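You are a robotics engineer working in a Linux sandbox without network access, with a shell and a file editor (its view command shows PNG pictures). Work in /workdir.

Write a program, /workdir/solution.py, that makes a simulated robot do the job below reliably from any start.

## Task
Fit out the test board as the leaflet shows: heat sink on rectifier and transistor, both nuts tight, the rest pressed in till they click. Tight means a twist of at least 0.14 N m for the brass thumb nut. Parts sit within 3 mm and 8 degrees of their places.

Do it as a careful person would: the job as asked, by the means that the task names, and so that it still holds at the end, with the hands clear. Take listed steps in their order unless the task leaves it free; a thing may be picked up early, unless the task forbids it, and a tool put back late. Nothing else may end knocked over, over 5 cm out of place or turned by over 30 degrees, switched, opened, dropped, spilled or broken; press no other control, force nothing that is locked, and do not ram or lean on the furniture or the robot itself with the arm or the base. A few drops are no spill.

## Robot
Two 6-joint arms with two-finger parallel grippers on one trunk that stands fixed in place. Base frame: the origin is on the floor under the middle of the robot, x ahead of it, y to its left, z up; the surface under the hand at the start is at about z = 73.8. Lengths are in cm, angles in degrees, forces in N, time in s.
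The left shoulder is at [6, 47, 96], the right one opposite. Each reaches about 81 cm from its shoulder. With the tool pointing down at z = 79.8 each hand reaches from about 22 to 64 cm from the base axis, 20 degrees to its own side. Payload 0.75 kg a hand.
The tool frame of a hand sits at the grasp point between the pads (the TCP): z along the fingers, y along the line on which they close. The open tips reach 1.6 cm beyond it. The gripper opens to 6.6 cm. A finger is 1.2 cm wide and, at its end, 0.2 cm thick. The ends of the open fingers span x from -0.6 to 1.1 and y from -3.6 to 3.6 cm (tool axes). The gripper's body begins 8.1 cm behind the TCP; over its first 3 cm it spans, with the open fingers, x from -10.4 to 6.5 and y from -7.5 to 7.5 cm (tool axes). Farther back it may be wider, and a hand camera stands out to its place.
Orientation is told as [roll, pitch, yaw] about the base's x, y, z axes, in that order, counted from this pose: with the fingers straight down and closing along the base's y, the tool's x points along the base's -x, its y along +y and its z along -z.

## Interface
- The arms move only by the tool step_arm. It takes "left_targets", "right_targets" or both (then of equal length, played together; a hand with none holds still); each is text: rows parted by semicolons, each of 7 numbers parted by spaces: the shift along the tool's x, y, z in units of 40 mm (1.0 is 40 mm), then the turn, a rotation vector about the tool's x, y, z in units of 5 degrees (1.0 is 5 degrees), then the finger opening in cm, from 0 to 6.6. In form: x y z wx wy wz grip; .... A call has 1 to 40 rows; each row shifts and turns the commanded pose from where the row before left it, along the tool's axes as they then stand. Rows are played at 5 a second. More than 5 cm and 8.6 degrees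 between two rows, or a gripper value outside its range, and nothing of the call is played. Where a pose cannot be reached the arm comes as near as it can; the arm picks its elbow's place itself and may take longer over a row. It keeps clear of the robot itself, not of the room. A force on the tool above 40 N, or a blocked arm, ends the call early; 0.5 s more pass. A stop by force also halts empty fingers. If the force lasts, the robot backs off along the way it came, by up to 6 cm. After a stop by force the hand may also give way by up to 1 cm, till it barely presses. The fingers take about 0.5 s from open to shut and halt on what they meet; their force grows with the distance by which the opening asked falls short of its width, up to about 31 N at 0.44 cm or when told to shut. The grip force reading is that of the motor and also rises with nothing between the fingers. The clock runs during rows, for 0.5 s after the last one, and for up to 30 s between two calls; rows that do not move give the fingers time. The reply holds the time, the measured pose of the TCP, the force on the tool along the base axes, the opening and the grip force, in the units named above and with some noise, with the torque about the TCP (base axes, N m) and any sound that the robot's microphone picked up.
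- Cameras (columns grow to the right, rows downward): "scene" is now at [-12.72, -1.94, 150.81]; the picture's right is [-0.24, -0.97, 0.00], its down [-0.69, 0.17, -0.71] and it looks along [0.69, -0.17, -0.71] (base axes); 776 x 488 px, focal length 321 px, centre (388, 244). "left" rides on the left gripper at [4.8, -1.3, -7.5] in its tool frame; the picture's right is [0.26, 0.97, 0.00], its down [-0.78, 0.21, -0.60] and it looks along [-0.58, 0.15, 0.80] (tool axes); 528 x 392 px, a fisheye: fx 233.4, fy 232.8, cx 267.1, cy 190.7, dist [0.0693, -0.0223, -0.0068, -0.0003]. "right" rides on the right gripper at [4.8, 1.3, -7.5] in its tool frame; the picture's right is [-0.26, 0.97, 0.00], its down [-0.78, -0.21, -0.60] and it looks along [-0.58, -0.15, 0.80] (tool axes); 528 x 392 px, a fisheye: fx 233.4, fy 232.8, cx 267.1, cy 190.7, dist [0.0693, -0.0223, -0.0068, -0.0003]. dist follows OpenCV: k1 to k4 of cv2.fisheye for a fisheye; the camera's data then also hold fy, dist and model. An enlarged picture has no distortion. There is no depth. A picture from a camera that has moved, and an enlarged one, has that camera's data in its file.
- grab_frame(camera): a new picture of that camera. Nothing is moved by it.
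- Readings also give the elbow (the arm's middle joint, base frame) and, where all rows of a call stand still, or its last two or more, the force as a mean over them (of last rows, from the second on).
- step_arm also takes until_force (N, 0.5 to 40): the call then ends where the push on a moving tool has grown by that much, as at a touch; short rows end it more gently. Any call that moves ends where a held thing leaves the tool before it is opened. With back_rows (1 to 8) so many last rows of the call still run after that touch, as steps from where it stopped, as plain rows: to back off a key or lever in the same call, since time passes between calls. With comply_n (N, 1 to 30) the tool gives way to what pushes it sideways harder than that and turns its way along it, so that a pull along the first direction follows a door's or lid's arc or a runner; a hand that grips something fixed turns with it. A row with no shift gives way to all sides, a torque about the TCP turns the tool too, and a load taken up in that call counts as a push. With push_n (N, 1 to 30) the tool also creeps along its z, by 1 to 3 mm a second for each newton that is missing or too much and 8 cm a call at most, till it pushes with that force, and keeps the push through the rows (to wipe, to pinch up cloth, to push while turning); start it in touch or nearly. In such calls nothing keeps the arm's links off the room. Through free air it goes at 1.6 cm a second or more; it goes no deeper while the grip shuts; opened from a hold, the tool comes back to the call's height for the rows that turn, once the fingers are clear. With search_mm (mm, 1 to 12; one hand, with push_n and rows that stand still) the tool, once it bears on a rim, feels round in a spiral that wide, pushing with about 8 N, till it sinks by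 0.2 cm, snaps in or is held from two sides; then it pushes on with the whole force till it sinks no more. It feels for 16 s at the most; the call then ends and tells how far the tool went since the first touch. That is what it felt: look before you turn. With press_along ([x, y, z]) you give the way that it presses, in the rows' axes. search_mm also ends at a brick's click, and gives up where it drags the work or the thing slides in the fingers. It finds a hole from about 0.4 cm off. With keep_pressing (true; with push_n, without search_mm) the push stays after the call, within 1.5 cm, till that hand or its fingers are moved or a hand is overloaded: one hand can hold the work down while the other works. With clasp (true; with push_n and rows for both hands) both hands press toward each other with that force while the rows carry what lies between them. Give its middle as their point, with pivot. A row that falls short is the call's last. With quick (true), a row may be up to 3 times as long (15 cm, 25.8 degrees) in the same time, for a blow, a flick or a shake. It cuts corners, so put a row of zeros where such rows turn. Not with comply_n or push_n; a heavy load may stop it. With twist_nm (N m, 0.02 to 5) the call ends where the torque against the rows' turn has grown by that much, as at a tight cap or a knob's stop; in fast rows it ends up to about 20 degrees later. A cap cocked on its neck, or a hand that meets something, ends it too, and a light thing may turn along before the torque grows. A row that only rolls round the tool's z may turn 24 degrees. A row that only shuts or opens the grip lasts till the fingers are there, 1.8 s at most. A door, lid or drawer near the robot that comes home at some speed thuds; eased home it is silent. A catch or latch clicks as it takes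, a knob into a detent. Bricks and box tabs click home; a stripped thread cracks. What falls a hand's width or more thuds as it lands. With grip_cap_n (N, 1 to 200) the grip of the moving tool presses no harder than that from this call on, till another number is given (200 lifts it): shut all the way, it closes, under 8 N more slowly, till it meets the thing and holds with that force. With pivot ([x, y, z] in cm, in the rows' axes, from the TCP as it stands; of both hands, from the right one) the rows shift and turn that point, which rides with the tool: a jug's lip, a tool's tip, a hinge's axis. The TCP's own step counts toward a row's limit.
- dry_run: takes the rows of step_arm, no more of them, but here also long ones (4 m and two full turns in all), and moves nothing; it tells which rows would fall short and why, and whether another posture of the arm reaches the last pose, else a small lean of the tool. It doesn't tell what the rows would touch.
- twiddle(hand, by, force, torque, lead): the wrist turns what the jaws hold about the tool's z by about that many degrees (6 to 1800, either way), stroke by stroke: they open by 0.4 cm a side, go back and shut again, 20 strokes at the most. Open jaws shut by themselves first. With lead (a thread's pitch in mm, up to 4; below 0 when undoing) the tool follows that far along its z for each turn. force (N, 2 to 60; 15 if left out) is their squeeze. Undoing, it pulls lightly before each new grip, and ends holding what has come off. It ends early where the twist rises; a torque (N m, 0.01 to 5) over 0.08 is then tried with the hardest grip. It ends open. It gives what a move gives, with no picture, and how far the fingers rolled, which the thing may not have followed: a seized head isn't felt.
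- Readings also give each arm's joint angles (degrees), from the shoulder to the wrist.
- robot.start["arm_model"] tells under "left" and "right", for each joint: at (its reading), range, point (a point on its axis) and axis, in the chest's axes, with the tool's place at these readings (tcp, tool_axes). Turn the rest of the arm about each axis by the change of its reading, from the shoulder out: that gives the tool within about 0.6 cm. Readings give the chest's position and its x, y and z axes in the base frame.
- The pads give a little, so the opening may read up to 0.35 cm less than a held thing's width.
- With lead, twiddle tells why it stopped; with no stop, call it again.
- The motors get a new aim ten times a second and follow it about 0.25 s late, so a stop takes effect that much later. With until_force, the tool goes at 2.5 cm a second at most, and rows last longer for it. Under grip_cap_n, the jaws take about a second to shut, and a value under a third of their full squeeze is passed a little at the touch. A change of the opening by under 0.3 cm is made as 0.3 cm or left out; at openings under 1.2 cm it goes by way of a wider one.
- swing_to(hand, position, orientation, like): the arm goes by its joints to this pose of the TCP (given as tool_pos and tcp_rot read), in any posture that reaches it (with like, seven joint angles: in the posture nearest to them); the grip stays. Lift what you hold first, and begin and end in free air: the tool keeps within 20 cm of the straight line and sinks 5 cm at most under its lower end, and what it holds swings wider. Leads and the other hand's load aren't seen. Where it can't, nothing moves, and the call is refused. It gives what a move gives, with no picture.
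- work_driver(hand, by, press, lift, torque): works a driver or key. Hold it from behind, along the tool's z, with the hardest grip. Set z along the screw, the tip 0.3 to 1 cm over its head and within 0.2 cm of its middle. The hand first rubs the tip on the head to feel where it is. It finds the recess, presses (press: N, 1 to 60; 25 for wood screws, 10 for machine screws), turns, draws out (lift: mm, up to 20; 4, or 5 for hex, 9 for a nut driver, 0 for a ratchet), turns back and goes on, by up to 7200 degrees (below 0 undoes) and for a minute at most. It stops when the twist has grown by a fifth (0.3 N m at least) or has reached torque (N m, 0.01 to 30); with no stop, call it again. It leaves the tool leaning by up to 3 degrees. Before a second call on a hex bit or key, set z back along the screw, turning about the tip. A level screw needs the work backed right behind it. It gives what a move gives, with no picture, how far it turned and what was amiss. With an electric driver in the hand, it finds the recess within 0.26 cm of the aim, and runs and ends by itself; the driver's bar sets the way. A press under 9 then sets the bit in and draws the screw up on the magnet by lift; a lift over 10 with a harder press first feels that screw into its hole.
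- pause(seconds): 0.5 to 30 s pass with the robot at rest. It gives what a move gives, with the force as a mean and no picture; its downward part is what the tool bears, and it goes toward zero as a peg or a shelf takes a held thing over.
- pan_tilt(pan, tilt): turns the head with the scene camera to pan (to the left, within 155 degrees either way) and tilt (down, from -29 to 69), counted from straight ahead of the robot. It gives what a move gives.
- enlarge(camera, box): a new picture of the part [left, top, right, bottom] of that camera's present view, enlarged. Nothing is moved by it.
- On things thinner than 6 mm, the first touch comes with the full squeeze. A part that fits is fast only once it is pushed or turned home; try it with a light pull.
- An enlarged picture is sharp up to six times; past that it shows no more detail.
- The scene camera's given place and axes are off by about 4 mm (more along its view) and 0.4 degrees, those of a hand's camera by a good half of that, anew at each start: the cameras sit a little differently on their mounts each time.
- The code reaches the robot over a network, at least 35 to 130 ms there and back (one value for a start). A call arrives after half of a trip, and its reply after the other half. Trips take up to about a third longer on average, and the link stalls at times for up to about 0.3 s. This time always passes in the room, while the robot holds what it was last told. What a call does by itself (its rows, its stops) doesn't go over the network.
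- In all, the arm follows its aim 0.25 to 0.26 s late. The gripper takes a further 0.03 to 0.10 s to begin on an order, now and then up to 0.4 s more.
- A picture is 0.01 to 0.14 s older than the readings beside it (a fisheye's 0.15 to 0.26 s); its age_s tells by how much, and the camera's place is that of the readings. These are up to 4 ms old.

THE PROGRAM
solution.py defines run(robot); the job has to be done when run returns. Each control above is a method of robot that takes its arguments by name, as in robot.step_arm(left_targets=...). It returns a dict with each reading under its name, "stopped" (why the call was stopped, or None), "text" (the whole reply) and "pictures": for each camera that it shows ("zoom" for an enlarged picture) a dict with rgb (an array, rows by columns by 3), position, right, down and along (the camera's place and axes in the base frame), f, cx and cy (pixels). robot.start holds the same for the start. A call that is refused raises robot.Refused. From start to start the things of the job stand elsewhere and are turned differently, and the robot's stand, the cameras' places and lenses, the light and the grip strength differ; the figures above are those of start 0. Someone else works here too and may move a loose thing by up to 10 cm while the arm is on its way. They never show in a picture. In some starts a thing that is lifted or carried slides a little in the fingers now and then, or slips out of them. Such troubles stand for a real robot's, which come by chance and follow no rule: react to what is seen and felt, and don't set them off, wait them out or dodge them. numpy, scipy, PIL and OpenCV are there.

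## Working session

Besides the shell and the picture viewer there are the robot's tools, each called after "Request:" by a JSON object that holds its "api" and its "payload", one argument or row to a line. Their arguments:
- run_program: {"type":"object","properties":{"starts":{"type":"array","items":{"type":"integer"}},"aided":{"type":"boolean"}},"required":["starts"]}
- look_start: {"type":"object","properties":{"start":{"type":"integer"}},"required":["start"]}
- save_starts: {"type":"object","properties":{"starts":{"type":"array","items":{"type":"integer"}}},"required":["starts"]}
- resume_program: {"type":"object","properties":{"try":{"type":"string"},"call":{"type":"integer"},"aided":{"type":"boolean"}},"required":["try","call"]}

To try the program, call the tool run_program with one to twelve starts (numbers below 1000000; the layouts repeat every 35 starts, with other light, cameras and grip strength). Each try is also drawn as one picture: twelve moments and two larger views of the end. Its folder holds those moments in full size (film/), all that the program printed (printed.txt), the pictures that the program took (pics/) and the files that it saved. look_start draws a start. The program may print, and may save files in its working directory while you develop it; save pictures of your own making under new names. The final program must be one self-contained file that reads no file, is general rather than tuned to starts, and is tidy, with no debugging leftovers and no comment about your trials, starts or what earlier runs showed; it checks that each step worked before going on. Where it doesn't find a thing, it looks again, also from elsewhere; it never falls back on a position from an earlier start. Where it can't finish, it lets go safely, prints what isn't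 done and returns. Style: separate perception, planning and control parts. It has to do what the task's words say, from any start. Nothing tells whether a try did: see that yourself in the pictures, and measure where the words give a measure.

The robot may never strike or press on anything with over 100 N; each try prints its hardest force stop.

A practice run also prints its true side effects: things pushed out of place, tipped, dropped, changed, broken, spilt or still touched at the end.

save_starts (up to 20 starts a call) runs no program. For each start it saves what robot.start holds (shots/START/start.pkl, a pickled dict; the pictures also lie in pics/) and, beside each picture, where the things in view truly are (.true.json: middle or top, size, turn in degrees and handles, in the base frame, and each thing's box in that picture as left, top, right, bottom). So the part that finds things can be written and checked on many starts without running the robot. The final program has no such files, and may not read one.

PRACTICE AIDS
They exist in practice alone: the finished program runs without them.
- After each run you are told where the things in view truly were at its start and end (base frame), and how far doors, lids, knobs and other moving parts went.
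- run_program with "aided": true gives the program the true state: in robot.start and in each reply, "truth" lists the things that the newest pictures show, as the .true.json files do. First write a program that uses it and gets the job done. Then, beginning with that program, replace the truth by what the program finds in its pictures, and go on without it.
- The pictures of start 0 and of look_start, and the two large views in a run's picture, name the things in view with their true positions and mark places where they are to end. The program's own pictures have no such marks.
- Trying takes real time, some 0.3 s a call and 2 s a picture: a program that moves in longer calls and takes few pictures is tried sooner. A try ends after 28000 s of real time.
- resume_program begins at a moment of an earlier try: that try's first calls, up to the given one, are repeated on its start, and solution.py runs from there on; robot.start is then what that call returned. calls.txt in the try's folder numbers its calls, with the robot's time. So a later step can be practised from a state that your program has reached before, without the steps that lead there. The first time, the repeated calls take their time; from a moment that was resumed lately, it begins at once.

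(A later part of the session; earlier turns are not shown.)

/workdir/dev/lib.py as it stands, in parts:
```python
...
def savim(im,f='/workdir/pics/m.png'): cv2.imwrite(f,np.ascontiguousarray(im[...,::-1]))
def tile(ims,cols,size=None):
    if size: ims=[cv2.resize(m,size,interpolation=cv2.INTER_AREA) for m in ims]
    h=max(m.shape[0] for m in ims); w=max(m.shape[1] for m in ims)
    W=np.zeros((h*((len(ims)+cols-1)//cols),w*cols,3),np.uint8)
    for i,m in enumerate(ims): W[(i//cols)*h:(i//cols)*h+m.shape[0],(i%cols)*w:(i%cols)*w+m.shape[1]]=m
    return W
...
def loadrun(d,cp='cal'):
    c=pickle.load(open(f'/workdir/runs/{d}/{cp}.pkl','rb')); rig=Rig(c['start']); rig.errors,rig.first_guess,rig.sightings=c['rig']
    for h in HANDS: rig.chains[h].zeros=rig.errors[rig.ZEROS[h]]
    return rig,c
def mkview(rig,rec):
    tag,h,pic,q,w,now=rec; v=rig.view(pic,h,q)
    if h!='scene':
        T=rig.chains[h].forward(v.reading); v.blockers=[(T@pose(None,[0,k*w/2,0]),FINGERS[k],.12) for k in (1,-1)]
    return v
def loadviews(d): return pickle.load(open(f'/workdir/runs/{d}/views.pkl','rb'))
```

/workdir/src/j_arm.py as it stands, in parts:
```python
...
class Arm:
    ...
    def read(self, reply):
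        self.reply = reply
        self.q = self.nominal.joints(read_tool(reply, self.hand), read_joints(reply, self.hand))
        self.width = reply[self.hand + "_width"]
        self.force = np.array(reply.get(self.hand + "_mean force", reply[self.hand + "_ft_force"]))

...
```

```bash
cd /workdir && cat src/h_plan.py src/j_arm.py dev/harness.py dev/lib.py dev/e6.py dev/mk.sh
```

```text
# =============================================================================================
# Planning: free space, grasps and regrasps
# =============================================================================================

def skin(solids, spacing):
    """Points spread over the faces of solids."""
    points = []
    for solid in solids:
        for a, b, c in solid.corners[solid.hull.simplices]:
            count = math.ceil(max(norm(b - a), norm(c - a), norm(c - b)) / spacing * 2)
            points += [a + (b - a) * i / count + (c - a) * j / count
                       for i in range(count + 1) for j in range(count + 1 - i)]
    points = np.array(points)
    _, first = np.unique(np.floor(points / spacing), axis=0, return_index=True)
    return np.vstack([points[first]] + [solid.corners for solid in solids])


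BLADE_POINTS = skin(FINGERS[1][:1], 0.3)
BLADE_POINTS = BLADE_POINTS[BLADE_POINTS[:, 2] > -2.5]
FINGER_POINTS = np.vstack([BLADE_POINTS, skin(FINGERS[1], 1.0)])
PALM_POINTS = skin(PALM + [LENS], 1.5)


def finger_points(opening, points=FINGER_POINTS):
    points = points + (0.0, opening / 2, 0.0)
    return np.vstack([points, points * (1, -1, 1)])


class Terrain:
    """The height of everything on the table, seen from above."""

    CELL, LOW, HIGH = 0.1, np.array([0.0, -80.0]), np.array([90.0, 70.0])

    def __init__(self, board, parts, floor=TABLE_HEIGHT):
        self.heights = np.full(np.round((self.HIGH - self.LOW) / self.CELL).astype(int), floor, np.float32)
        self.widened = {}
        bodies = [apply(board, body.corners) for body in BOARD_BODIES]
        bodies += [apply(part.pose, solid.corners) for part in parts for solid in part.kind.solids]
        for corners in sorted(bodies, key=lambda corners: corners[:, 2].max()):
            outline = cv2.convexHull(np.int32((corners[:, 1::-1] - self.LOW[::-1]) / self.CELL * 16))
            cv2.fillConvexPoly(self.heights, outline, max(float(corners[:, 2].max()), floor), cv2.LINE_8, 4)
        self.heights[:round(DECK_FRONT / self.CELL)] = DECK_HEIGHT
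        self.heights[round((board[0, 3] + CLUTTER_BEHIND) / self.CELL):] = CLUTTER_HEIGHT

    def over(self, points, margin):
        """How far points lie above everything within a margin around them, less that margin."""
        if margin not in self.widened:
            cells = 2 * round(margin / self.CELL) + 1
            form = cv2.MORPH_ELLIPSE if margin < 1 else cv2.MORPH_RECT
            self.widened[margin] = cv2.dilate(self.heights, cv2.getStructuringElement(form, (cells, cells)))
        cells = np.rint((points[..., :2] - self.LOW) / self.CELL).astype(int)
        cells = np.clip(cells, 0, np.array(self.heights.shape) - 1)
        return points[..., 2] - self.widened[margin][cells[..., 0], cells[..., 1]] - margin

    def crowding(self, tools, opening):
        """A cost for how near the gripper comes to things at each tool pose; infinite if it touches."""
        fingers, palm = apply_each(tools, finger_points(opening)), apply_each(tools, PALM_POINTS)
        cost = np.zeros(len(tools))
        for points, margin, price in ((fingers, 0.0, np.inf), (fingers, 0.1, 0.8), (fingers, 0.2, 0.25),
                                      (fingers, 0.4, 0.1), (palm, 0.3, np.inf), (palm, 0.8, 0.4)):
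            cost[self.over(points, margin).min(1) < 0] += price
        return cost


class Grasps:
    """All ways to hold a kind of part: the tool's poses in the part's frame, widths and costs."""

    def __init__(self, kind):
        found = []
        for height, x, y, cost in kind.grips:
            across, width = unit((x, y, 0.0)), 2 * math.hypot(x, y)
            blades = finger_points(width + 0.1, BLADE_POINTS)
            for angle, side in itertools.product(range(-180, 180, 5), (1, -1)):
                along = from_rotvec(across * angle) @ -UP
                rot = np.column_stack([np.cross(side * across, along), side * across, along])
                tool = pose(rot, UP * height + 0.08 * along - rot @ TIP)
                if all(solid.depth(apply(tool, blades)).min() > 0 for solid in kind.solids):
                    found.append((tool, width, cost))
        self.tools, self.widths, self.costs = (np.array(column) for column in zip(*found))


class Transfer:
    """One carry: which hand takes a part at which pose, how, and the pose at which it sets it down."""

    def __init__(self, hand, grasp, width, start, end):
        self.hand, self.grasp, self.width, self.start, self.end = hand, grasp, width, start, end


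class Planner:
    """Finds the cheapest series of carries, by way of the table where one grasp won't do."""

    ROOM_TO_PICK, ROOM_TO_FREE = 0.9, 0.5
    CARRY_COST = 1.5

    def __init__(self, rig):
        self.rig = rig
        self.grasps = {}

    def strain(self, hand, tools, pressing):
        """A cost for leaning far and for nearing the joints' limits; infinite if out of reach."""
        chain = self.rig.chains[hand]
        q = chain.posture(tools)
        room = chain.room(q)
        lean = np.degrees(np.arccos(np.clip(-tools[..., 2, 2], -1, 1)))
        cost = (lean / 70) ** 2 + np.maximum(0, 1 - room / (12 if pressing else 7)) ** 2 * 2
        return np.where((room > 0.0) & (lean < 64), cost, np.inf)

    def options(self, kind, poses, terrain, spare, pressing=False):
        """Cost of each grasp by each hand at each pose of a part, and the like pose that gives it."""
        grasps = self.grasps[kind]
        tools = poses[:, None, None] @ kind.alike[:, None] @ grasps.tools
        costs = np.stack([self.strain(hand, tools, pressing) for hand in HANDS], 1)
        lowest = apply_each(tools[..., 2:3, :][..., [0, 0, 0], :], KEEL)[..., 0].min(-1)
        costs[np.broadcast_to((lowest < TABLE_HEIGHT)[:, None], costs.shape)] = np.inf
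        if terrain is not None:
            for width in np.unique(grasps.widths):
                chosen = np.isfinite(costs).any(1) & (grasps.widths == width)
                crowding = np.zeros(chosen.shape)
                crowding[chosen] = terrain.crowding(tools[chosen], min(width + spare, FULL_OPENING))
                costs += crowding[:, None]
        if pressing:
            sight = unit(TIP - self.rig.mounts["left"][:3, 3] * (1, 0, 1))
            costs += (0.5 * (1 + tools[..., 2, :3] @ sight) ** 2)[:, None]
        return costs.min(2), costs.argmin(2)

    def staging_poses(self, kind, terrain):
        """Poses at which a part might be set down for another grasp, at the roomiest spots near the board."""
        board = self.rig.board[:3, 3]
        taken = (terrain.heights > terrain.heights.min() + 0.4).astype(np.uint8)
        free = cv2.distanceTransform(1 - taken, cv2.DIST_L2, 5) * terrain.CELL
        spots = []
        for y_from, y_to in ((-26, -10), (-10, 10), (10, 22)):
            xs, ys = np.meshgrid(board[0] + np.arange(-17.5, -2, 0.5), board[1] + np.arange(y_from, y_to, 0.5))
            cells = np.rint((np.stack([xs, ys]) - terrain.LOW[:, None, None]) / terrain.CELL).astype(int)
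            merit = np.minimum(free[cells[0], cells[1]], norm(kind.size) / 2 + 3.0) - 0.02 * np.abs(ys)
            best = np.unravel_index(merit.argmax(), merit.shape)
            if free[tuple(cells[:, best[0], best[1]])] > norm(kind.size) / 2 + 0.6:
                spots.append((xs[best], ys[best], TABLE_HEIGHT))
        rests = [rest for rest in RESTS[kind] if rest[2, 2] > 0.9 or rest is RESTS[kind][0]]
        return np.array([pose(turn("z", yaw), spot) @ rest for spot in spots for rest in rests
                         for yaw in (range(0, 360, 15) if kind.folds or rest[2, 2] < 0.9 else [0])])

    def first_transfer(self, part, goal, others, shunned=()):
        """The first carry on the best way of a part to a goal pose; None if there is no way."""
        kind = part.kind
        if kind not in self.grasps:
            self.grasps[kind] = Grasps(kind)
        grasps = self.grasps[kind]
        bottom = apply(part.pose, kind.corners)[:, 2].min()
        around = Terrain(self.rig.board, others, float(np.clip(bottom, TABLE_HEIGHT - 0.3, TABLE_HEIGHT)))
        terrain = Terrain(self.rig.board, others)
        here, here_alike = self.options(kind, part.pose[None], around, self.ROOM_TO_PICK)
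        there, _ = self.options(kind, goal[None], terrain, self.ROOM_TO_FREE, True)
        poses, ends, end_alike, onward = goal[None], there, _, np.zeros(1)
        carry = grasps.costs + self.CARRY_COST
        if (here + there + carry).min() > 2 * self.CARRY_COST + 0.3:
            stages = self.staging_poses(kind, terrain)
            if len(stages):
                costs, alike = self.options(kind, stages, terrain, self.ROOM_TO_PICK)
                rest = (costs + there + carry).min((1, 2))
                for _ in range(2):
                    rest = np.minimum(rest, (costs + carry + (costs + rest[:, None, None]).min(0)).min((1, 2)))
                poses, ends = np.concatenate([poses, stages]), np.concatenate([ends, costs])
                end_alike, onward = np.concatenate([end_alike, alike]), np.r_[onward, rest]
        total = here + ends + carry + onward[:, None, None]
        end, hand, grasp = np.unravel_index(total.argmin(), total.shape)
        if not np.isfinite(total.min()):
            return None
        transfer = Transfer(HANDS[hand], grasps.tools[grasp], grasps.widths[grasp],
                            part.pose @ kind.alike[here_alike[0, hand, grasp]],
                            poses[end] @ kind.alike[end_alike[end, hand, grasp]])
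        transfer.final, transfer.cost = end == 0, total.min()
        return transfer


KEEL = Solid(np.vstack([solid.corners for solid in PALM + [LENS]])).corners


# =============================================================================================
# Control: one arm
# =============================================================================================

class Arm:
    """Moves an arm by rows, leading each joint by what its friction and the weight take away."""

    PLAY = np.array([0.25, 0.76, 0.42, 0.15, 0.15, 0.38])
    SAG = np.array([0.0, 0.16, 0.15, 0.8, 0.5, 0.0])
    GIVE = np.array([1.33, 0.216, 0.252, 5.5, 1.54, 5.5])

    def __init__(self, robot, rig, hand):
        self.robot, self.hand = robot, hand
        self.chain, self.nominal = rig.chains[hand], rig.nominal[hand]
        self.opening = FULL_OPENING
        self.lead = {1: self.PLAY.copy(), -1: -self.PLAY}
        self.read(robot.start)
        self.command = self.q.copy()

    def read(self, reply):
        self.reply = reply
        self.q = self.nominal.joints(read_tool(reply, self.hand), read_joints(reply, self.hand))
        self.width = reply[self.hand + "_width"]
        self.force = np.array(reply.get(self.hand + "_mean force", reply[self.hand + "_ft_force"]))

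    @property
    def tool(self):
        return self.chain.forward(self.q)

    def swing(self, q):
        """A move by the joints through free air, after which the commanded pose is known exactly."""
        aim = self.aim(q)
        T = self.nominal.forward(aim)
        angles = Rotation.from_matrix(T[:3, :3] @ TOOL_DOWN).as_euler("xyz", degrees=True)
        self.read(self.robot.swing_to(hand=self.hand, position=T[:3, 3].tolist(), orientation=angles.tolist(),
                                      like=np.insert(aim, 2, 0.0).tolist()))
        self.command = aim

    def aim(self, q, way=np.zeros(6), load=0.0):
        """The command that takes the joints to q, coming this way (per joint 1, -1, or 0 to rest there)."""
        lead = np.select([way > 0, way < 0], [self.lead[1], self.lead[-1]], (self.lead[1] + self.lead[-1]) / 2)
        aim = q + lead - self.SAG * self.chain.weight(q) + self.GIVE * load
        return np.clip(aim, self.nominal.low + 0.05, self.nominal.high - 0.05)

    def play(self, aims, openings=None, **options):
        """Sends commands as rows. False if the robot stopped them."""
        openings = [self.opening] * len(aims) if openings is None else openings
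        rows, last = [], self.command
        for aim, opening in zip(aims, openings):
            step = difference(self.nominal.forward(aim), self.nominal.forward(last))
            for between in np.linspace(last, aim, 2 + int(max(norm(step[:3]) / 4.4, norm(step[3:]) / 7.6)))[1:]:
                relative = inverse(self.nominal.forward(last)) @ self.nominal.forward(between)
                rows.append((between, np.r_[relative[:3, 3] / 4, to_rotvec(relative[:3, :3]) / 5, opening]))
                last = between
        for first in range(0, len(rows), 40):
            batch = rows[first:first + 40]
            text = ";".join(" ".join("%.5f" % value for value in row) for _, row in batch)
            self.read(self.robot.step_arm(**{self.hand + "_targets": text}, **options))
            self.command, self.opening = batch[-1][0], batch[-1][1][6]
            if self.reply["stopped"]:
                self.command = self.q.copy()
                return False
        return True

    def follow(self, path, learn=0.0):
        """Goes through joint postures, one a row, and comes to rest at the last."""
        aims, last, way = [], self.q, np.zeros(6)
        for q in path:
            way = np.where(np.abs(q - last) > 0.012, np.sign(q - last), way)
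            aims.append(self.aim(q, way))
            last = q
        moved = self.play(aims + aims[-1:] * 3 + [self.aim(last)])
        if moved and learn:
            for sign in (1, -1):
                self.lead[sign] += learn * (way == sign) * np.clip(last - self.q, -0.5, 0.5)
        return moved

    def line(self, T, step=1.0, start=None):
        """Postures along the straight way to a tool pose; None if they can't be reached."""
        start = self.tool if start is None else start
        change = difference(T, start)
        count = max(1, math.ceil(max(norm(change[:3]) / step, norm(change[3:]) / (4 * step))))
        path = [self.chain.solve(nudged(start, change * (i + 1) / count), -1.0) for i in range(count)]
        return None if any(q is None for q in path) else path

    def settle(self, T, point=TIP, tolerance=(0.04, 0.04, 0.06), tries=6):
        """Corrects small misses till a point of the tool is where the pose T would have it."""
        target = apply(T, point)
        for _ in range(tries + 1):
            miss = np.r_[target - apply(self.tool, point), difference(T, self.tool)[3:]]
            size = max(norm(miss[:3] / tolerance), norm(miss[3:]) / 1.2)
            if size < 1 or _ == tries:
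                return size
            weights = np.r_[1 / np.array(tolerance), [1 / 1.2] * 3]
            rows = np.vstack([self.chain.jacobian(self.q, target) * weights[:, None], np.diag(self.PLAY)])
            step = np.linalg.lstsq(rows, np.r_[miss * weights, np.zeros(6)], rcond=None)[0]
            self.follow([self.q + step], 0.6)

    def grip(self, opening, rows=1, **options):
        openings = list(np.linspace(self.opening, opening, rows + 1)[1:]) + [opening] * 2
        return self.play([self.aim(self.q)] * len(openings), openings, **options)
import pickle,os,sys,time
np.set_printoptions(suppress=True,linewidth=200,precision=2)
class Tap:
    """logs every call"""
    def __init__(s,robot): s._r=robot; s.start=robot.start; s.Refused=robot.Refused; s.n=0; s.truth={}; s.last=robot.start; s.note(robot.start)
    def note(s,r):
        s.now=r.get('truth') or []
        for x in s.now: s.truth.setdefault(x['name'],[]); s.truth[x['name']]=[y for y in s.truth[x['name']] if norm(np.subtract(y['centre'],x['centre']))>2]+[x]
    def __getattr__(s,name):
        def call(**kw):
            r=getattr(s._r,name)(**kw); s.n+=1; s.note(r)
            if 'left_tool_pos' in r:
                s.last=r
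                ex=[l for l in r['text'].split('\n') if l and not l.startswith(('left_','right_','clock','chest','head','left joints','right joints'))]
                if ex or r['stopped']: print('  [%d %s]'%(s.n,name),r['stopped'] or '',' '.join(ex)[:300])
            return r
        return call
NAMES={'bridge rectifier':'rectifier','power transistor':'transistor','long heat sink':'heat sink','choke coil':'choke','black box capacitor':'black capacitor','grey box capacitor':'grey capacitor','small transformer':'transformer','yellow box capacitor':'yellow capacitor','plug-in relay':'relay','blue can capacitor':'blue can','purple can capacitor':'purple can','fuse carrier':'fuse carrier','control card':'control card','round buzzer':'buzzer','brass thumb nut':'nut'}
def true_pose(x,sign=1):
    k=KINDS[NAMES[x['name']]]; R=turn('z',x['yaw'])@turn('x',sign*x['tilt'])
    return k,pose(R,np.array(x['centre'])-R@k.middle)
def lean_pose(tip,azimuth,lean,flip=False):
    """tool whose fingers point along azimuth, leaning; unflipped has the fisheye on the lower (near) side"""
    R=turn('z',azimuth)@turn('y',-lean)@TOOL_DOWN@turn('z',180*flip)
    return pose(R,np.array(tip)-R@TIP)
class Bench:
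    def __init__(s,robot,state=None):
        s.r=Tap(robot); s.views=[]
        if state:
            s.rig,arms,s.r.truth,s.extra=pickle.load(open(state,'rb')) if 0 else s.load(state)
        else: s.rig=Rig(robot.start); s.extra={}
        s.arms={h:Arm(s.r,s.rig,h) for h in HANDS}
        if state:
            for h in HANDS: s.arms[h].command,s.arms[h].opening,s.arms[h].lead=arms[h]
    def load(s,f):
        d=pickle.load(open(f,'rb')); rig=Rig(d['start']); rig.errors,rig.first_guess,rig.sightings=d['rig']
        for h in HANDS: rig.chains[h].zeros=rig.errors[rig.ZEROS[h]]
        s.start0=d['start']; s.r.n=d['n']
        return rig,d['arms'],d['truth'],d['extra']
    def checkpoint(s,name):
        pickle.dump(dict(start=getattr(s,'start0',s.r.start),rig=(s.rig.errors,s.rig.first_guess,s.rig.sightings),arms={h:(a.command,a.opening,a.lead) for h,a in s.arms.items()},truth=s.r.truth,extra=s.extra,n=s.r.n),open(name+'.pkl','wb'))
        print('checkpoint',name,'call',s.r.n)
    def look(s,h,P=None,size=None,tag=''):
        if P is None: pic=s.r.grab_frame(camera=h)['pictures'][h]
        else:
            st=getattr(s,'start0',s.r.start)
            v=View(s.extra['scene'] if h=='scene' else st['pictures'][h]); v.pose=s.rig.camera(h,v.pose if h=='scene' else s.arms[h].q)
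            u=v.project(P); half=size/2/norm(P-v.eye)*v.focal[0]; hw=np.array([half*(1.59 if h=='scene' else 1),half])
            hw=np.minimum(hw,v.size[1]/2-1) if h!='scene' else hw
            u=np.clip(u,hw,v.size-hw)
            pic=s.r.enlarge(camera=h,box=[int(x) for x in np.r_[u-hw,u+hw]])['pictures']['zoom']; pic['box']=np.r_[u-hw,u+hw]
        v=s.rig.view(pic,h,None if h=='scene' else s.arms[h].q)
        if h!='scene':
            a=s.arms[h]; T=a.tool
            v.blockers=[(T@pose(None,[0,k*a.width/2,0]),FINGERS[k],.12) for k in (1,-1)]
        s.views.append((tag,h,pic,None if h=='scene' else s.arms[h].q,None if h=='scene' else s.arms[h].width,s.r.now))
        return v
    def save(s): pickle.dump(s.views,open('views.pkl','wb'))
    def go(s,h,T,z=88,grip=None):
        a=s.arms[h]; q1=a.chain.solve(T,-1)
        assert q1 is not None,(h,T[:3,3],a.chain.posture(T))
        q0=a.q; n=int(max(np.abs(q1-q0).max()/5,norm(T[:3,3]-a.tool[:3,3])/2.5))+2; path=[]
        h0,h1=a.tool[2,3],T[2,3]
        for i,q in enumerate(np.linspace(q0,q1,n+1)[1:]):
            U=a.chain.forward(q); want=min(z,h0+2*(i+1),h1+2*(n-1-i))
            if U[2,3]<want:
                q2=a.chain.solve(shifted(U,UP*(want-U[2,3])),-1); q=q if q2 is None else q2
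            path.append(q)
        if grip is not None: a.opening=grip
        a.follow(path)
    def board_view(s,h,T=None,size=24,rough=False):
        P=s.rig.board[:3,3]; v=s.look(h,P,size,'board'); T=s.rig.board
        if rough: T=search_board(v,T,(4,4),range(-9,10)); T=fit_shape([v],BOARD_SHAPE,T,[1,1,.05,.5,.5,5],(.5,.4,.3,.3)).pose
        f=fit_shape([v],BOARD_SHAPE,T,[1,1,1,5,5,5],(.4,.3,.3,.2,.2,.12,.08,.05,.05))
        if f.support<.5: print('board',h,difference(f.pose,s.rig.board),round(f.support,2),round(f.length))
        if f.support>.45: s.rig.add(v,f); s.rig.solve()
    def calibrate(s):
        v=s.rig.view(s.r.start['pictures']['scene'],'scene')
        s.rig.first_guess=search_board(v,pose(turn('z',-90),[52,5,BOARD_HEIGHT]),(20,14),range(-9,10,3))
        for h,y in zip(HANDS,(44,-44)): s.arms[h].swing(s.arms[h].chain.solve(pose(TOOL_DOWN,[30,y,106])))
        s.head=s.r.pan_tilt(pan=math.degrees(math.atan2(s.rig.board[1,3]-9,s.rig.board[0,3])),tilt=53); s.scene=s.r.grab_frame(camera='scene')['pictures']['scene']; s.extra['scene']=s.scene
        s.board_view('scene',rough=True,size=22)
        P=s.rig.board[:3,3]
        for h,y in zip(HANDS,(44,-44)):
            a=s.arms[h]; az=math.degrees(math.atan2(*(P-a.chain.shoulder)[1::-1])); first=True
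            for dist,pol,da,roll in ((26,45,0,0),(42,58,0,0),(19,25,0,0),(22,40,35,-40),(22,40,-35,40),(20,50,0,80),(24,30,0,165),(20,50,0,-80)):
                d=turn('z',az+da)@turn('y',-pol)@-UP
                R=turn('z',az+da)@turn('y',-pol)@TOOL_DOWN@turn('z',roll)@turn('y',30)
                T=pose(R,P-d*dist-R@s.rig.mount(h)[:3,3]); q=a.chain.solve(T,3)
                if q is None: continue
                s.go(h,T,86); s.board_view(h,rough=first or len(s.rig.sightings)<14); first=False
            s.go(h,pose(TOOL_DOWN,[30,y,106]))
        print(s.rig.board[:3,3],len(s.rig.sightings))
import glob,os,pickle,json,time
for _f in sorted(glob.glob('/workdir/src/*.py')):
    exec(compile(open(_f).read(),_f,'exec'))
np.set_printoptions(suppress=True,linewidth=200)
def draw(view,items,sc=2,crop=None):
    im=cv2.resize(np.clip(view.image,0,255).astype(np.uint8),None,fx=sc,fy=sc,interpolation=cv2.INTER_CUBIC)
    for shape,T,col in items:
        i,p,a,o=shape.seen_from(apply(inverse(T),view.eye))
        w=apply(T,p); w=w[view.shows(w)] if len(w) else w
        for u,v in (view.project(w)+0.5)*sc-0.5: cv2.circle(im,(int(u*16),int(v*16)),12,col,-1,cv2.LINE_AA,4)
    return im
def savim(im,f='/workdir/pics/m.png'): cv2.imwrite(f,np.ascontiguousarray(im[...,::-1]))
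def tile(ims,cols,size=None):
    if size: ims=[cv2.resize(m,size,interpolation=cv2.INTER_AREA) for m in ims]
    h=max(m.shape[0] for m in ims); w=max(m.shape[1] for m in ims)
    W=np.zeros((h*((len(ims)+cols-1)//cols),w*cols,3),np.uint8)
    for i,m in enumerate(ims): W[(i//cols)*h:(i//cols)*h+m.shape[0],(i%cols)*w:(i%cols)*w+m.shape[1]]=m
    return W
def Q(r,h): return np.delete(np.array(r[h+'_joint angles'],float),2)
NAMES={'bridge rectifier':'rectifier','power transistor':'transistor','long heat sink':'heat sink','choke coil':'choke','black box capacitor':'black capacitor','grey box capacitor':'grey capacitor','small transformer':'transformer','yellow box capacitor':'yellow capacitor','plug-in relay':'relay','blue can capacitor':'blue can','purple can capacitor':'purple can','fuse carrier':'fuse carrier','control card':'control card','round buzzer':'buzzer','brass thumb nut':'nut'}
def true_pose(x,sign=1):
    k=KINDS[NAMES[x['name']]]; R=turn('z',x['yaw'])@turn('x',sign*x['tilt'])
    return k,pose(R,np.array(x['centre'])-R@k.middle)
def loadrig(s):
    rig=Rig(pickle.load(open(f'/workdir/shots/{s}/start.pkl','rb'))); rig.errors,rig.first_guess=pickle.load(open(f'/workdir/dev/rig{s}.pkl','rb'))
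    for h in HANDS: rig.chains[h].zeros=rig.errors[rig.ZEROS[h]]
    return rig
STARTS=[0,1,2,3,7,8,10,11,14,16]
def loadrun(d,cp='cal'):
    c=pickle.load(open(f'/workdir/runs/{d}/{cp}.pkl','rb')); rig=Rig(c['start']); rig.errors,rig.first_guess,rig.sightings=c['rig']
    for h in HANDS: rig.chains[h].zeros=rig.errors[rig.ZEROS[h]]
    return rig,c
def mkview(rig,rec):
    tag,h,pic,q,w,now=rec; v=rig.view(pic,h,q)
    if h!='scene':
        T=rig.chains[h].forward(v.reading); v.blockers=[(T@pose(None,[0,k*w/2,0]),FINGERS[k],.12) for k in (1,-1)]
    return v
def loadviews(d): return pickle.load(open(f'/workdir/runs/{d}/views.pkl','rb'))
def run(robot):
    b=Bench(robot); b.calibrate(); b.checkpoint('cal'); B=b.rig.board[:3,3]*[1,1,0]+UP*74.5
    for dy in (19,-1,-21,-40): b.look('scene',B+[-7,dy,0],25,'survey')
    parts=[Part(*true_pose(x)) for n,l in b.r.truth.items() for x in l if n in NAMES]
    pl=Planner(b.rig); rng=np.random.default_rng(1); todo={h:[] for h in HANDS}
    for p in parts:
        pl.grasps[p.kind]=G=Grasps(p.kind)
        c,al=pl.options(p.kind,p.pose[None],Terrain(b.rig.board,[o for o in parts if o is not p],73.4),.9)
        lean=np.degrees(np.arccos(-(p.pose@G.tools)[:,2,2]))
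        c=c[0]+G.costs+(np.abs(lean-(45 if abs(p.pose[2,2])<.5 else 15))/20)+rng.random(c[0].shape)*.5
        if not np.isfinite(c.min()): print('none',p.kind.name); continue
        h,g=np.unravel_index(c.argmin(),c.shape); T=p.pose@p.kind.alike[al[0,h,g]]@G.tools[g]
        todo[HANDS[h]].append((p,shifted(T,UP*(apply(p.pose,p.kind.corners)[:,2].max()+1.8-apply(T,TIP)[2])),G.widths[g]))
    for h,y in zip(HANDS,(44,-44)):
        a=b.arms[h]
        for dy in ((18,0) if h=='left' else (-18,-38)):
            P=B+[-11,dy,0]; az=math.degrees(math.atan2(*(P-a.chain.shoulder)[1::-1]))
            R=turn('z',az)@turn('y',-15)@TOOL_DOWN@turn('y',18); T=pose(R,P+turn('z',az)@turn('y',-20)@UP*27-R@b.rig.mount(h)[:3,3])
            if a.chain.solve(T,1) is None: print('no survey',h,dy,a.chain.posture(T)); continue
            b.go(h,T,86,6.6); b.look(h,P,26,'hand survey')
        for p,T,w in todo[h]:
            if a.chain.solve(T,0) is None: continue
            b.go(h,T,88,min(6.6,w+2)); b.look(h,p.centre,norm(p.kind.size)+3.5,'part '+p.kind.name)
        b.go(h,pose(TOOL_DOWN,[30,y,106]),90)
    b.checkpoint('end'); b.save()
#!/bin/bash
cd /workdir; cat src/*.py dev/harness.py $1 > solution.py; python3 -m py_compile solution.py
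```

View /workdir/start0/pics/000_scene.png

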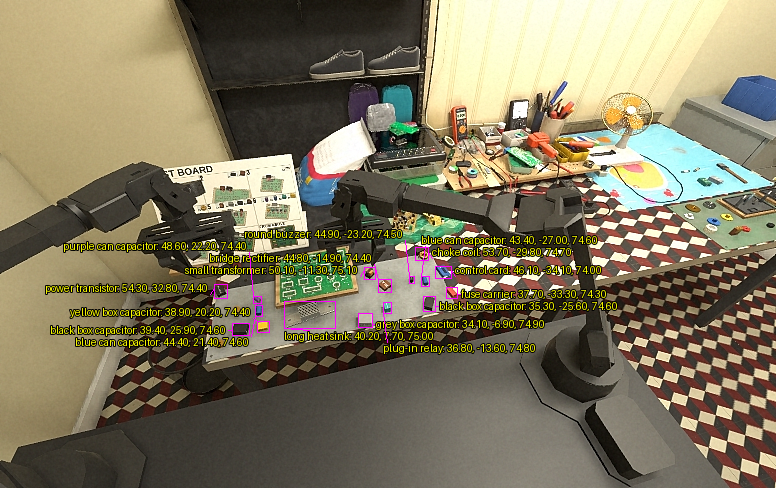

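```bash
cd /workdir && ls pics runs/003_start0 runs/003_start0/pics runs/004_start0 runs/004_start0/pics runs/005_start0 | head -120; cat runs/012_start0/calls.txt | head -5; cat dev/r7.py
```

```text
pics:
leaf.png
m.png
m2.png
ov0.png
ov1.png
p0.png
p1.png
p2.png

runs/003_start0:
calls.txt
film
film.png
pics
printed.txt
solution.py

runs/003_start0/pics:
000_left.json
000_left.png
000_right.json
000_right.png
000_scene.json
000_scene.png
002_scene.json
002_scene.png
003_zoom.json
003_zoom.png
004_zoom.json
004_zoom.png
005_zoom.json
005_zoom.png
006_zoom.json
006_zoom.png
007_zoom.json
007_zoom.png
008_zoom.json
008_zoom.png
009_zoom.json
009_zoom.png
010_zoom.json
010_zoom.png

runs/004_start0:
calls.txt
film
film.png
log.pkl
pics
printed.txt
solution.py

runs/004_start0/pics:
000_left.json
000_left.png
000_right.json
000_right.png
000_scene.json
000_scene.png
003_zoom.json
003_zoom.png
006_zoom.json
006_zoom.png
009_zoom.json
009_zoom.png
011_zoom.json
011_zoom.png
014_zoom.json
014_zoom.png
018_left.json
018_left.png
019_zoom.json
019_zoom.png
020_zoom.json
020_zoom.png
022_left.json
022_left.png
023_zoom.json
023_zoom.png
024_zoom.json
024_zoom.png
026_left.json
026_left.png
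027_zoom.json
027_zoom.png

runs/005_start0:
calls.txt
film
film.png
log.pkl
pics
printed.txt
solution.py
1 1.5 s swing_to
2 3.3 s swing_to
3 4.5 s pan_tilt
4 4.7 s grab_frame
5 4.8 s enlarge
exec(open('/workdir/dev/lib.py').read())
from scipy.optimize import least_squares
V=[]; rigs={}
for s in STARTS:
    rig,c=loadrun(f'012_start{s}'); rigs[s]=rig
    for rec in loadviews(f'012_start{s}'):
        if rec[0]=='board':
            v=mkview(rig,rec); f=fit_shape([v],BOARD_SHAPE,rig.board,[1,1,1,5,5,5],(.3,.2,.12,.08,.05))
            if f.support>.55: V.append([v,f,s])
print(len(V))
for p in SOCKETS: p.off=np.array([.3,.3])
def lines(p):
    size=p.kind.size
    c=circle(size[0]+2*p.off[0],24) if p.kind.folds==0 else np.array([[-1,-1,0],[1,-1,0],[1,1,0],[-1,1,0]])*np.r_[size[:2]/2+p.off,0]
    c=c+p.at+UP*p.wall_height
    return [(a,b,UP,unit(np.cross(b-a,UP)),GRADED) for a,b in zip(c,np.roll(c,-1,0))]
for it in range(5):
    B=Shape([],[l for p in SOCKETS for l in lines(p)],.2)
    for v in V: v[1]=fit_shape([v[0]],B,v[1].pose,[1,1,1,5,5,5],(.1,.05))
    print('support',np.mean([v[1].support for v in V]).round(3))
    for p in SOCKETS:
        sh=Shape([],lines(p),.15); A=[];b=[];W=[]
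        for v,f,s in V:
            T=f.pose; e=EdgeSearch(v,sh,T,.1)
            if len(e.points)==0: continue
            o,c=e.nearest(.1); w=apply(T,e.points)
            sl=np.column_stack([((v.project(w+.01*T[:3,k])-e.pixels)*e.normals).sum(1) for k in range(3)])/.01/e.scale[:,None]
            out=sh.second[e.index]; oo=sl[:,:2]*out[:,:2]
            if p.kind.folds==0: oo=np.c_[oo.sum(1),0*oo[:,0]]
            A.append(np.c_[sl,oo,1/e.scale,~e.outline]); b.append(o/e.scale); W.append(c)
        A=np.vstack(A);b=np.hstack(b);W=np.hstack(W); x=np.zeros(7)
        for k in range(5):
            w=W/(1+((b-A@x)/.03)**2); x=np.linalg.solve(A.T@(A*w[:,None])+np.diag([0,0,0,0,1e-3,.01,0]),A.T@(w*b))
        p.at[:2]+=x[:2]; p.wall_height+=x[2]; p.off+=x[3:5]
        if it==4: print(p.kind.name.ljust(17),p.at[:2].round(3),'H',round(p.wall_height,3),'off',p.off.round(3),'px,crease',x[5:].round(3),'rms',np.sqrt(np.average((b-A@x)**2,weights=w)).round(3))
# scale and height from kinematics, with the board held at yaw 0
for sc in (.99,.995,1,1.005):
  row=[]
  for z in (75.5,75.6,75.7,75.8):
    tot=0; pos=[]
    for s,rig in rigs.items():
        rig.sightings=[]; rig.first_guess=pose(turn('z',-90),[*rig.board[:2,3],z]); rig.errors[:6]=0; rig.SPREAD=Rig.SPREAD.copy(); rig.SPREAD[5]=.02
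        for v,f,ss in V:
            if ss==s:
                T=f.pose.copy(); T[:3,3]=v.eye+(T[:3,3]-v.eye)*sc; rig.add(v,Fit(T,1,1,f.information))
        rig.solve(4); tot+=sum(norm(rig.misfit(x)[0])**2 for x in rig.sightings)+((rig.errors/rig.SPREAD)**2).sum(); pos.append(rig.board[:2,3])
    pos=(np.array(pos)+2.5)%5-2.5
    row.append('%.0f %s%s'%(tot,(pos.mean(0)%5).round(2),pos.std(0).round(2)))
  print(sc,*row)
```

View /workdir/pics/leaf.png

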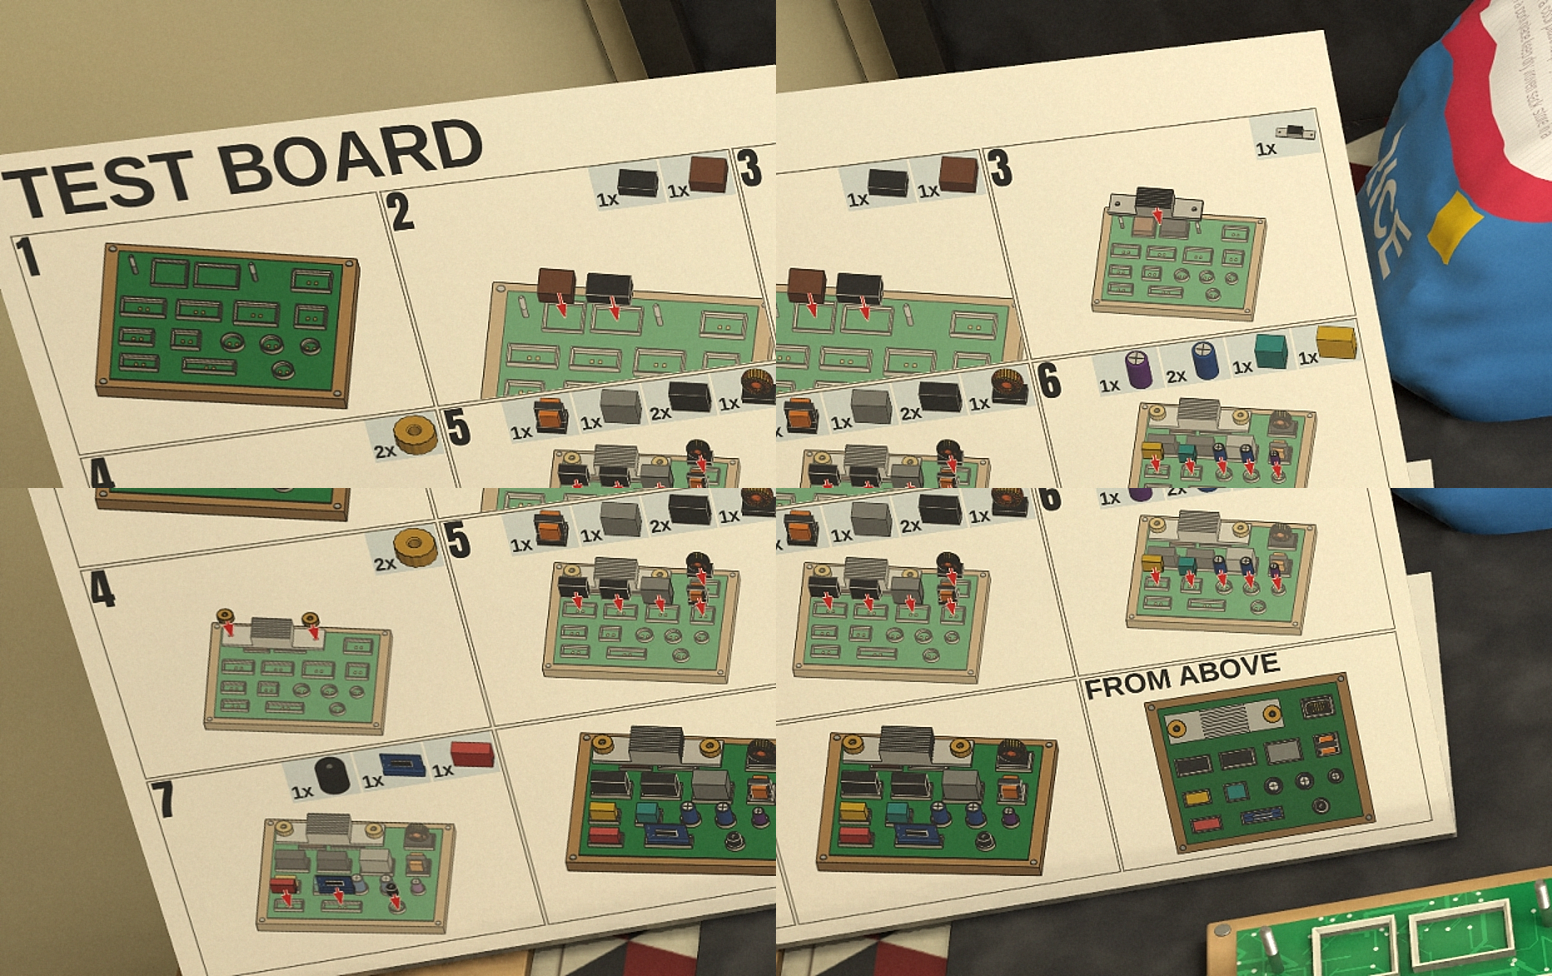

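```bash
cd /workdir && python3 - <<'E'
exec(open('/workdir/dev/lib.py').read())
rig,c=loadrun('012_start7'); V=loadviews('012_start7')
print([(i,r[0],r[1]) for i,r in enumerate(V)])
ims=[]
for i in (1,3,5,9):
    v=mkview(rig,V[i]); ims.append(np.clip(V[i][2]['rgb'],0,255))
savim(tile(ims,2,(760,760)))
E
```

```text
[(0, 'board', 'scene'), (1, 'board', 'left'), (2, 'board', 'left'), (3, 'board', 'left'), (4, 'board', 'left'), (5, 'board', 'left'), (6, 'board', 'left'), (7, 'board', 'left'), (8, 'board', 'right'), (9, 'board', 'right'), (10, 'board', 'right'), (11, 'board', 'right'), (12, 'board', 'right'), (13, 'board', 'right'), (14, 'survey', 'scene'), (15, 'survey', 'scene'), (16, 'survey', 'scene'), (17, 'survey', 'scene'), (18, 'hand survey', 'left'), (19, 'hand survey', 'left'), (20, 'part transistor', 'left'), (21, 'part heat sink', 'left'), (22, 'part black capacitor', 'left'), (23, 'part yellow capacitor', 'left'), (24, 'part blue can', 'left'), (25, 'part buzzer', 'left'), (26, 'hand survey', 'right'), (27, 'hand survey', 'right'), (28, 'part black capacitor', 'right'), (29, 'part grey capacitor', 'right'), (30, 'part transformer', 'right'), (31, 'part relay', 'right'), (32, 'part blue can', 'right'), (33, 'part fuse carrier', 'right'), (34, 'part control card', 'right')]
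```

View /workdir/pics/m.png

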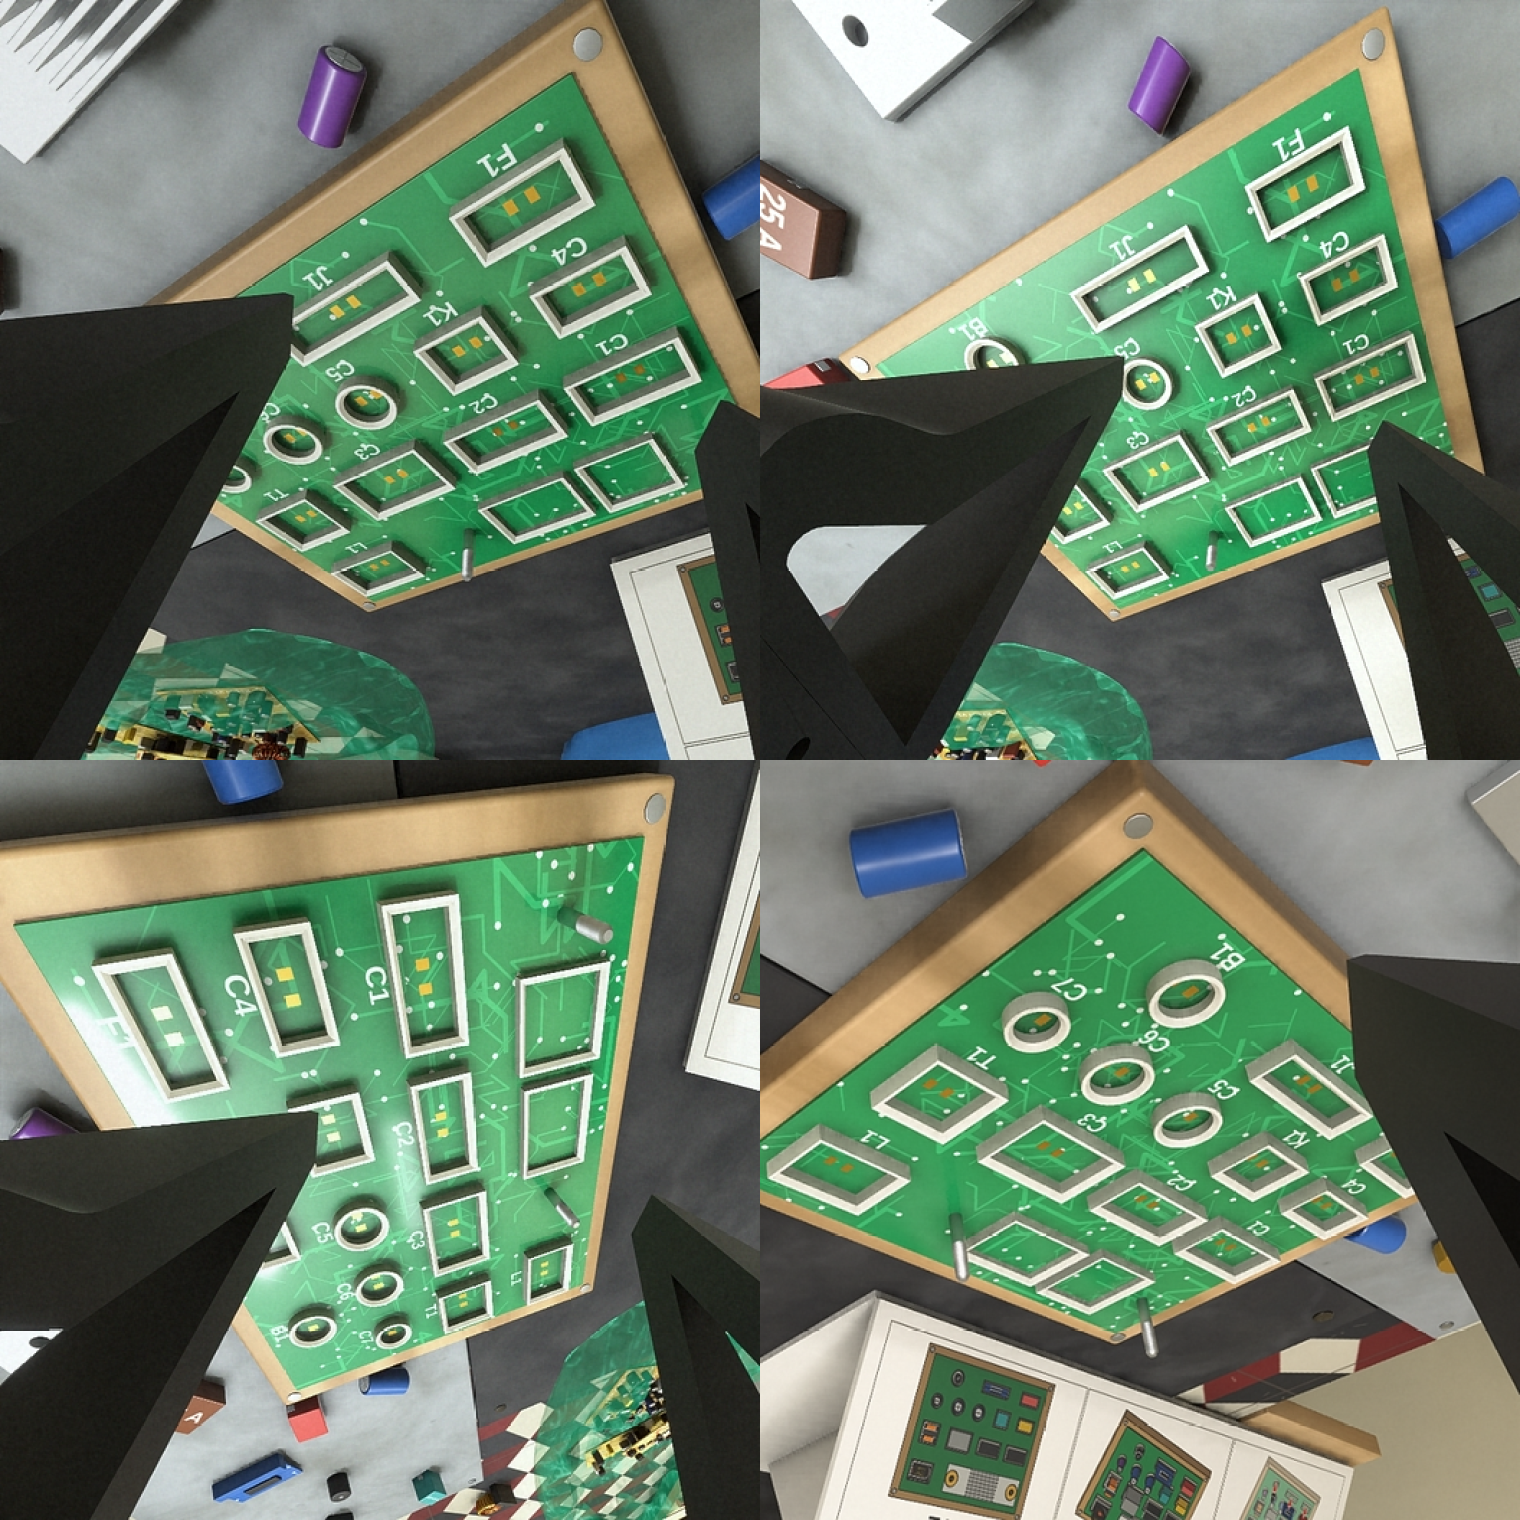

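```bash
cd /workdir && sed -i 's/A.append(np.c_\[sl,oo,1\/e.scale,~e.outline\])/A.append(np.c_[sl,oo,0*e.scale,0*e.scale])/; s/np.diag(\[0,0,0,0,1e-3,.01,0\])/np.diag([0,0,0,0,1e-3,.01,1])/' dev/r7.py && time python3 dev/r7.py
```

```text
140
support 0.798
support 0.809
support 0.808
support 0.808
support 0.808
rectifier         [-5.566  5.877] H 0.354 off [0.326 0.325] px,crease [0. 0.] rms 0.02
transistor        [-1.161  5.866] H 0.364 off [0.33  0.322] px,crease [0. 0.] rms 0.021
transformer       [8.043 1.075] H 0.587 off [0.32  0.316] px,crease [0. 0.] rms 0.016
grey capacitor    [2.836 1.071] H 0.589 off [0.324 0.317] px,crease [0. 0.] rms 0.015
black capacitor   [-2.564  1.071] H 0.587 off [0.327 0.321] px,crease [0. 0.] rms 0.015
black capacitor   [-7.771  1.081] H 0.566 off [0.321 0.32 ] px,crease [0. 0.] rms 0.015
choke             [7.837 5.876] H 0.559 off [0.323 0.32 ] px,crease [0. 0.] rms 0.02
purple can        [ 8.253 -2.931] H 0.585 off [0.29 0.3 ] px,crease [0. 0.] rms 0.013
blue can          [ 4.547 -2.932] H 0.586 off [0.312 0.3  ] px,crease [0. 0.] rms 0.013
blue can          [ 0.843 -2.934] H 0.586 off [0.313 0.3  ] px,crease [0. 0.] rms 0.011
relay             [-3.565 -2.926] H 0.598 off [0.32  0.318] px,crease [0. 0.] rms 0.011
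yellow capacitor  [-8.174 -2.925] H 0.588 off [0.316 0.317] px,crease [0. 0.] rms 0.011
buzzer            [ 5.851 -6.336] H 0.599 off [0.31 0.3 ] px,crease [0. 0.] rms 0.012
control card      [-1.161 -6.332] H 0.619 off [0.32  0.314] px,crease [0. 0.] rms 0.009
fuse carrier      [-7.773 -6.331] H 0.605 off [0.317 0.315] px,crease [0. 0.] rms 0.01
0.99 926 [3.29 5.  ][0.51 0.13] 902 [3.26 0.  ][0.51 0.12] 897 [3.72 0.01][1.33 0.12] 914 [4.19 0.01][1.68 0.11]
0.995 787 [3.34 4.99][0.51 0.13] 772 [3.31 5.  ][0.51 0.12] 776 [3.28 0.  ][0.51 0.12] 802 [3.75 0.01][1.33 0.12]
1 755 [3.4  4.99][0.51 0.13] 749 [3.37 4.99][0.51 0.13] 763 [3.34 5.  ][0.51 0.12] 798 [3.3 0. ][0.51 0.12]
1.005 832 [3.46 4.98][0.51 0.13] 835 [3.42 4.99][0.51 0.13] 858 [3.39 4.99][0.51 0.12] 903 [3.36 5.  ][0.51 0.12]
real	0m28.117s
user	0m27.708s
sys	0m0.416s
```

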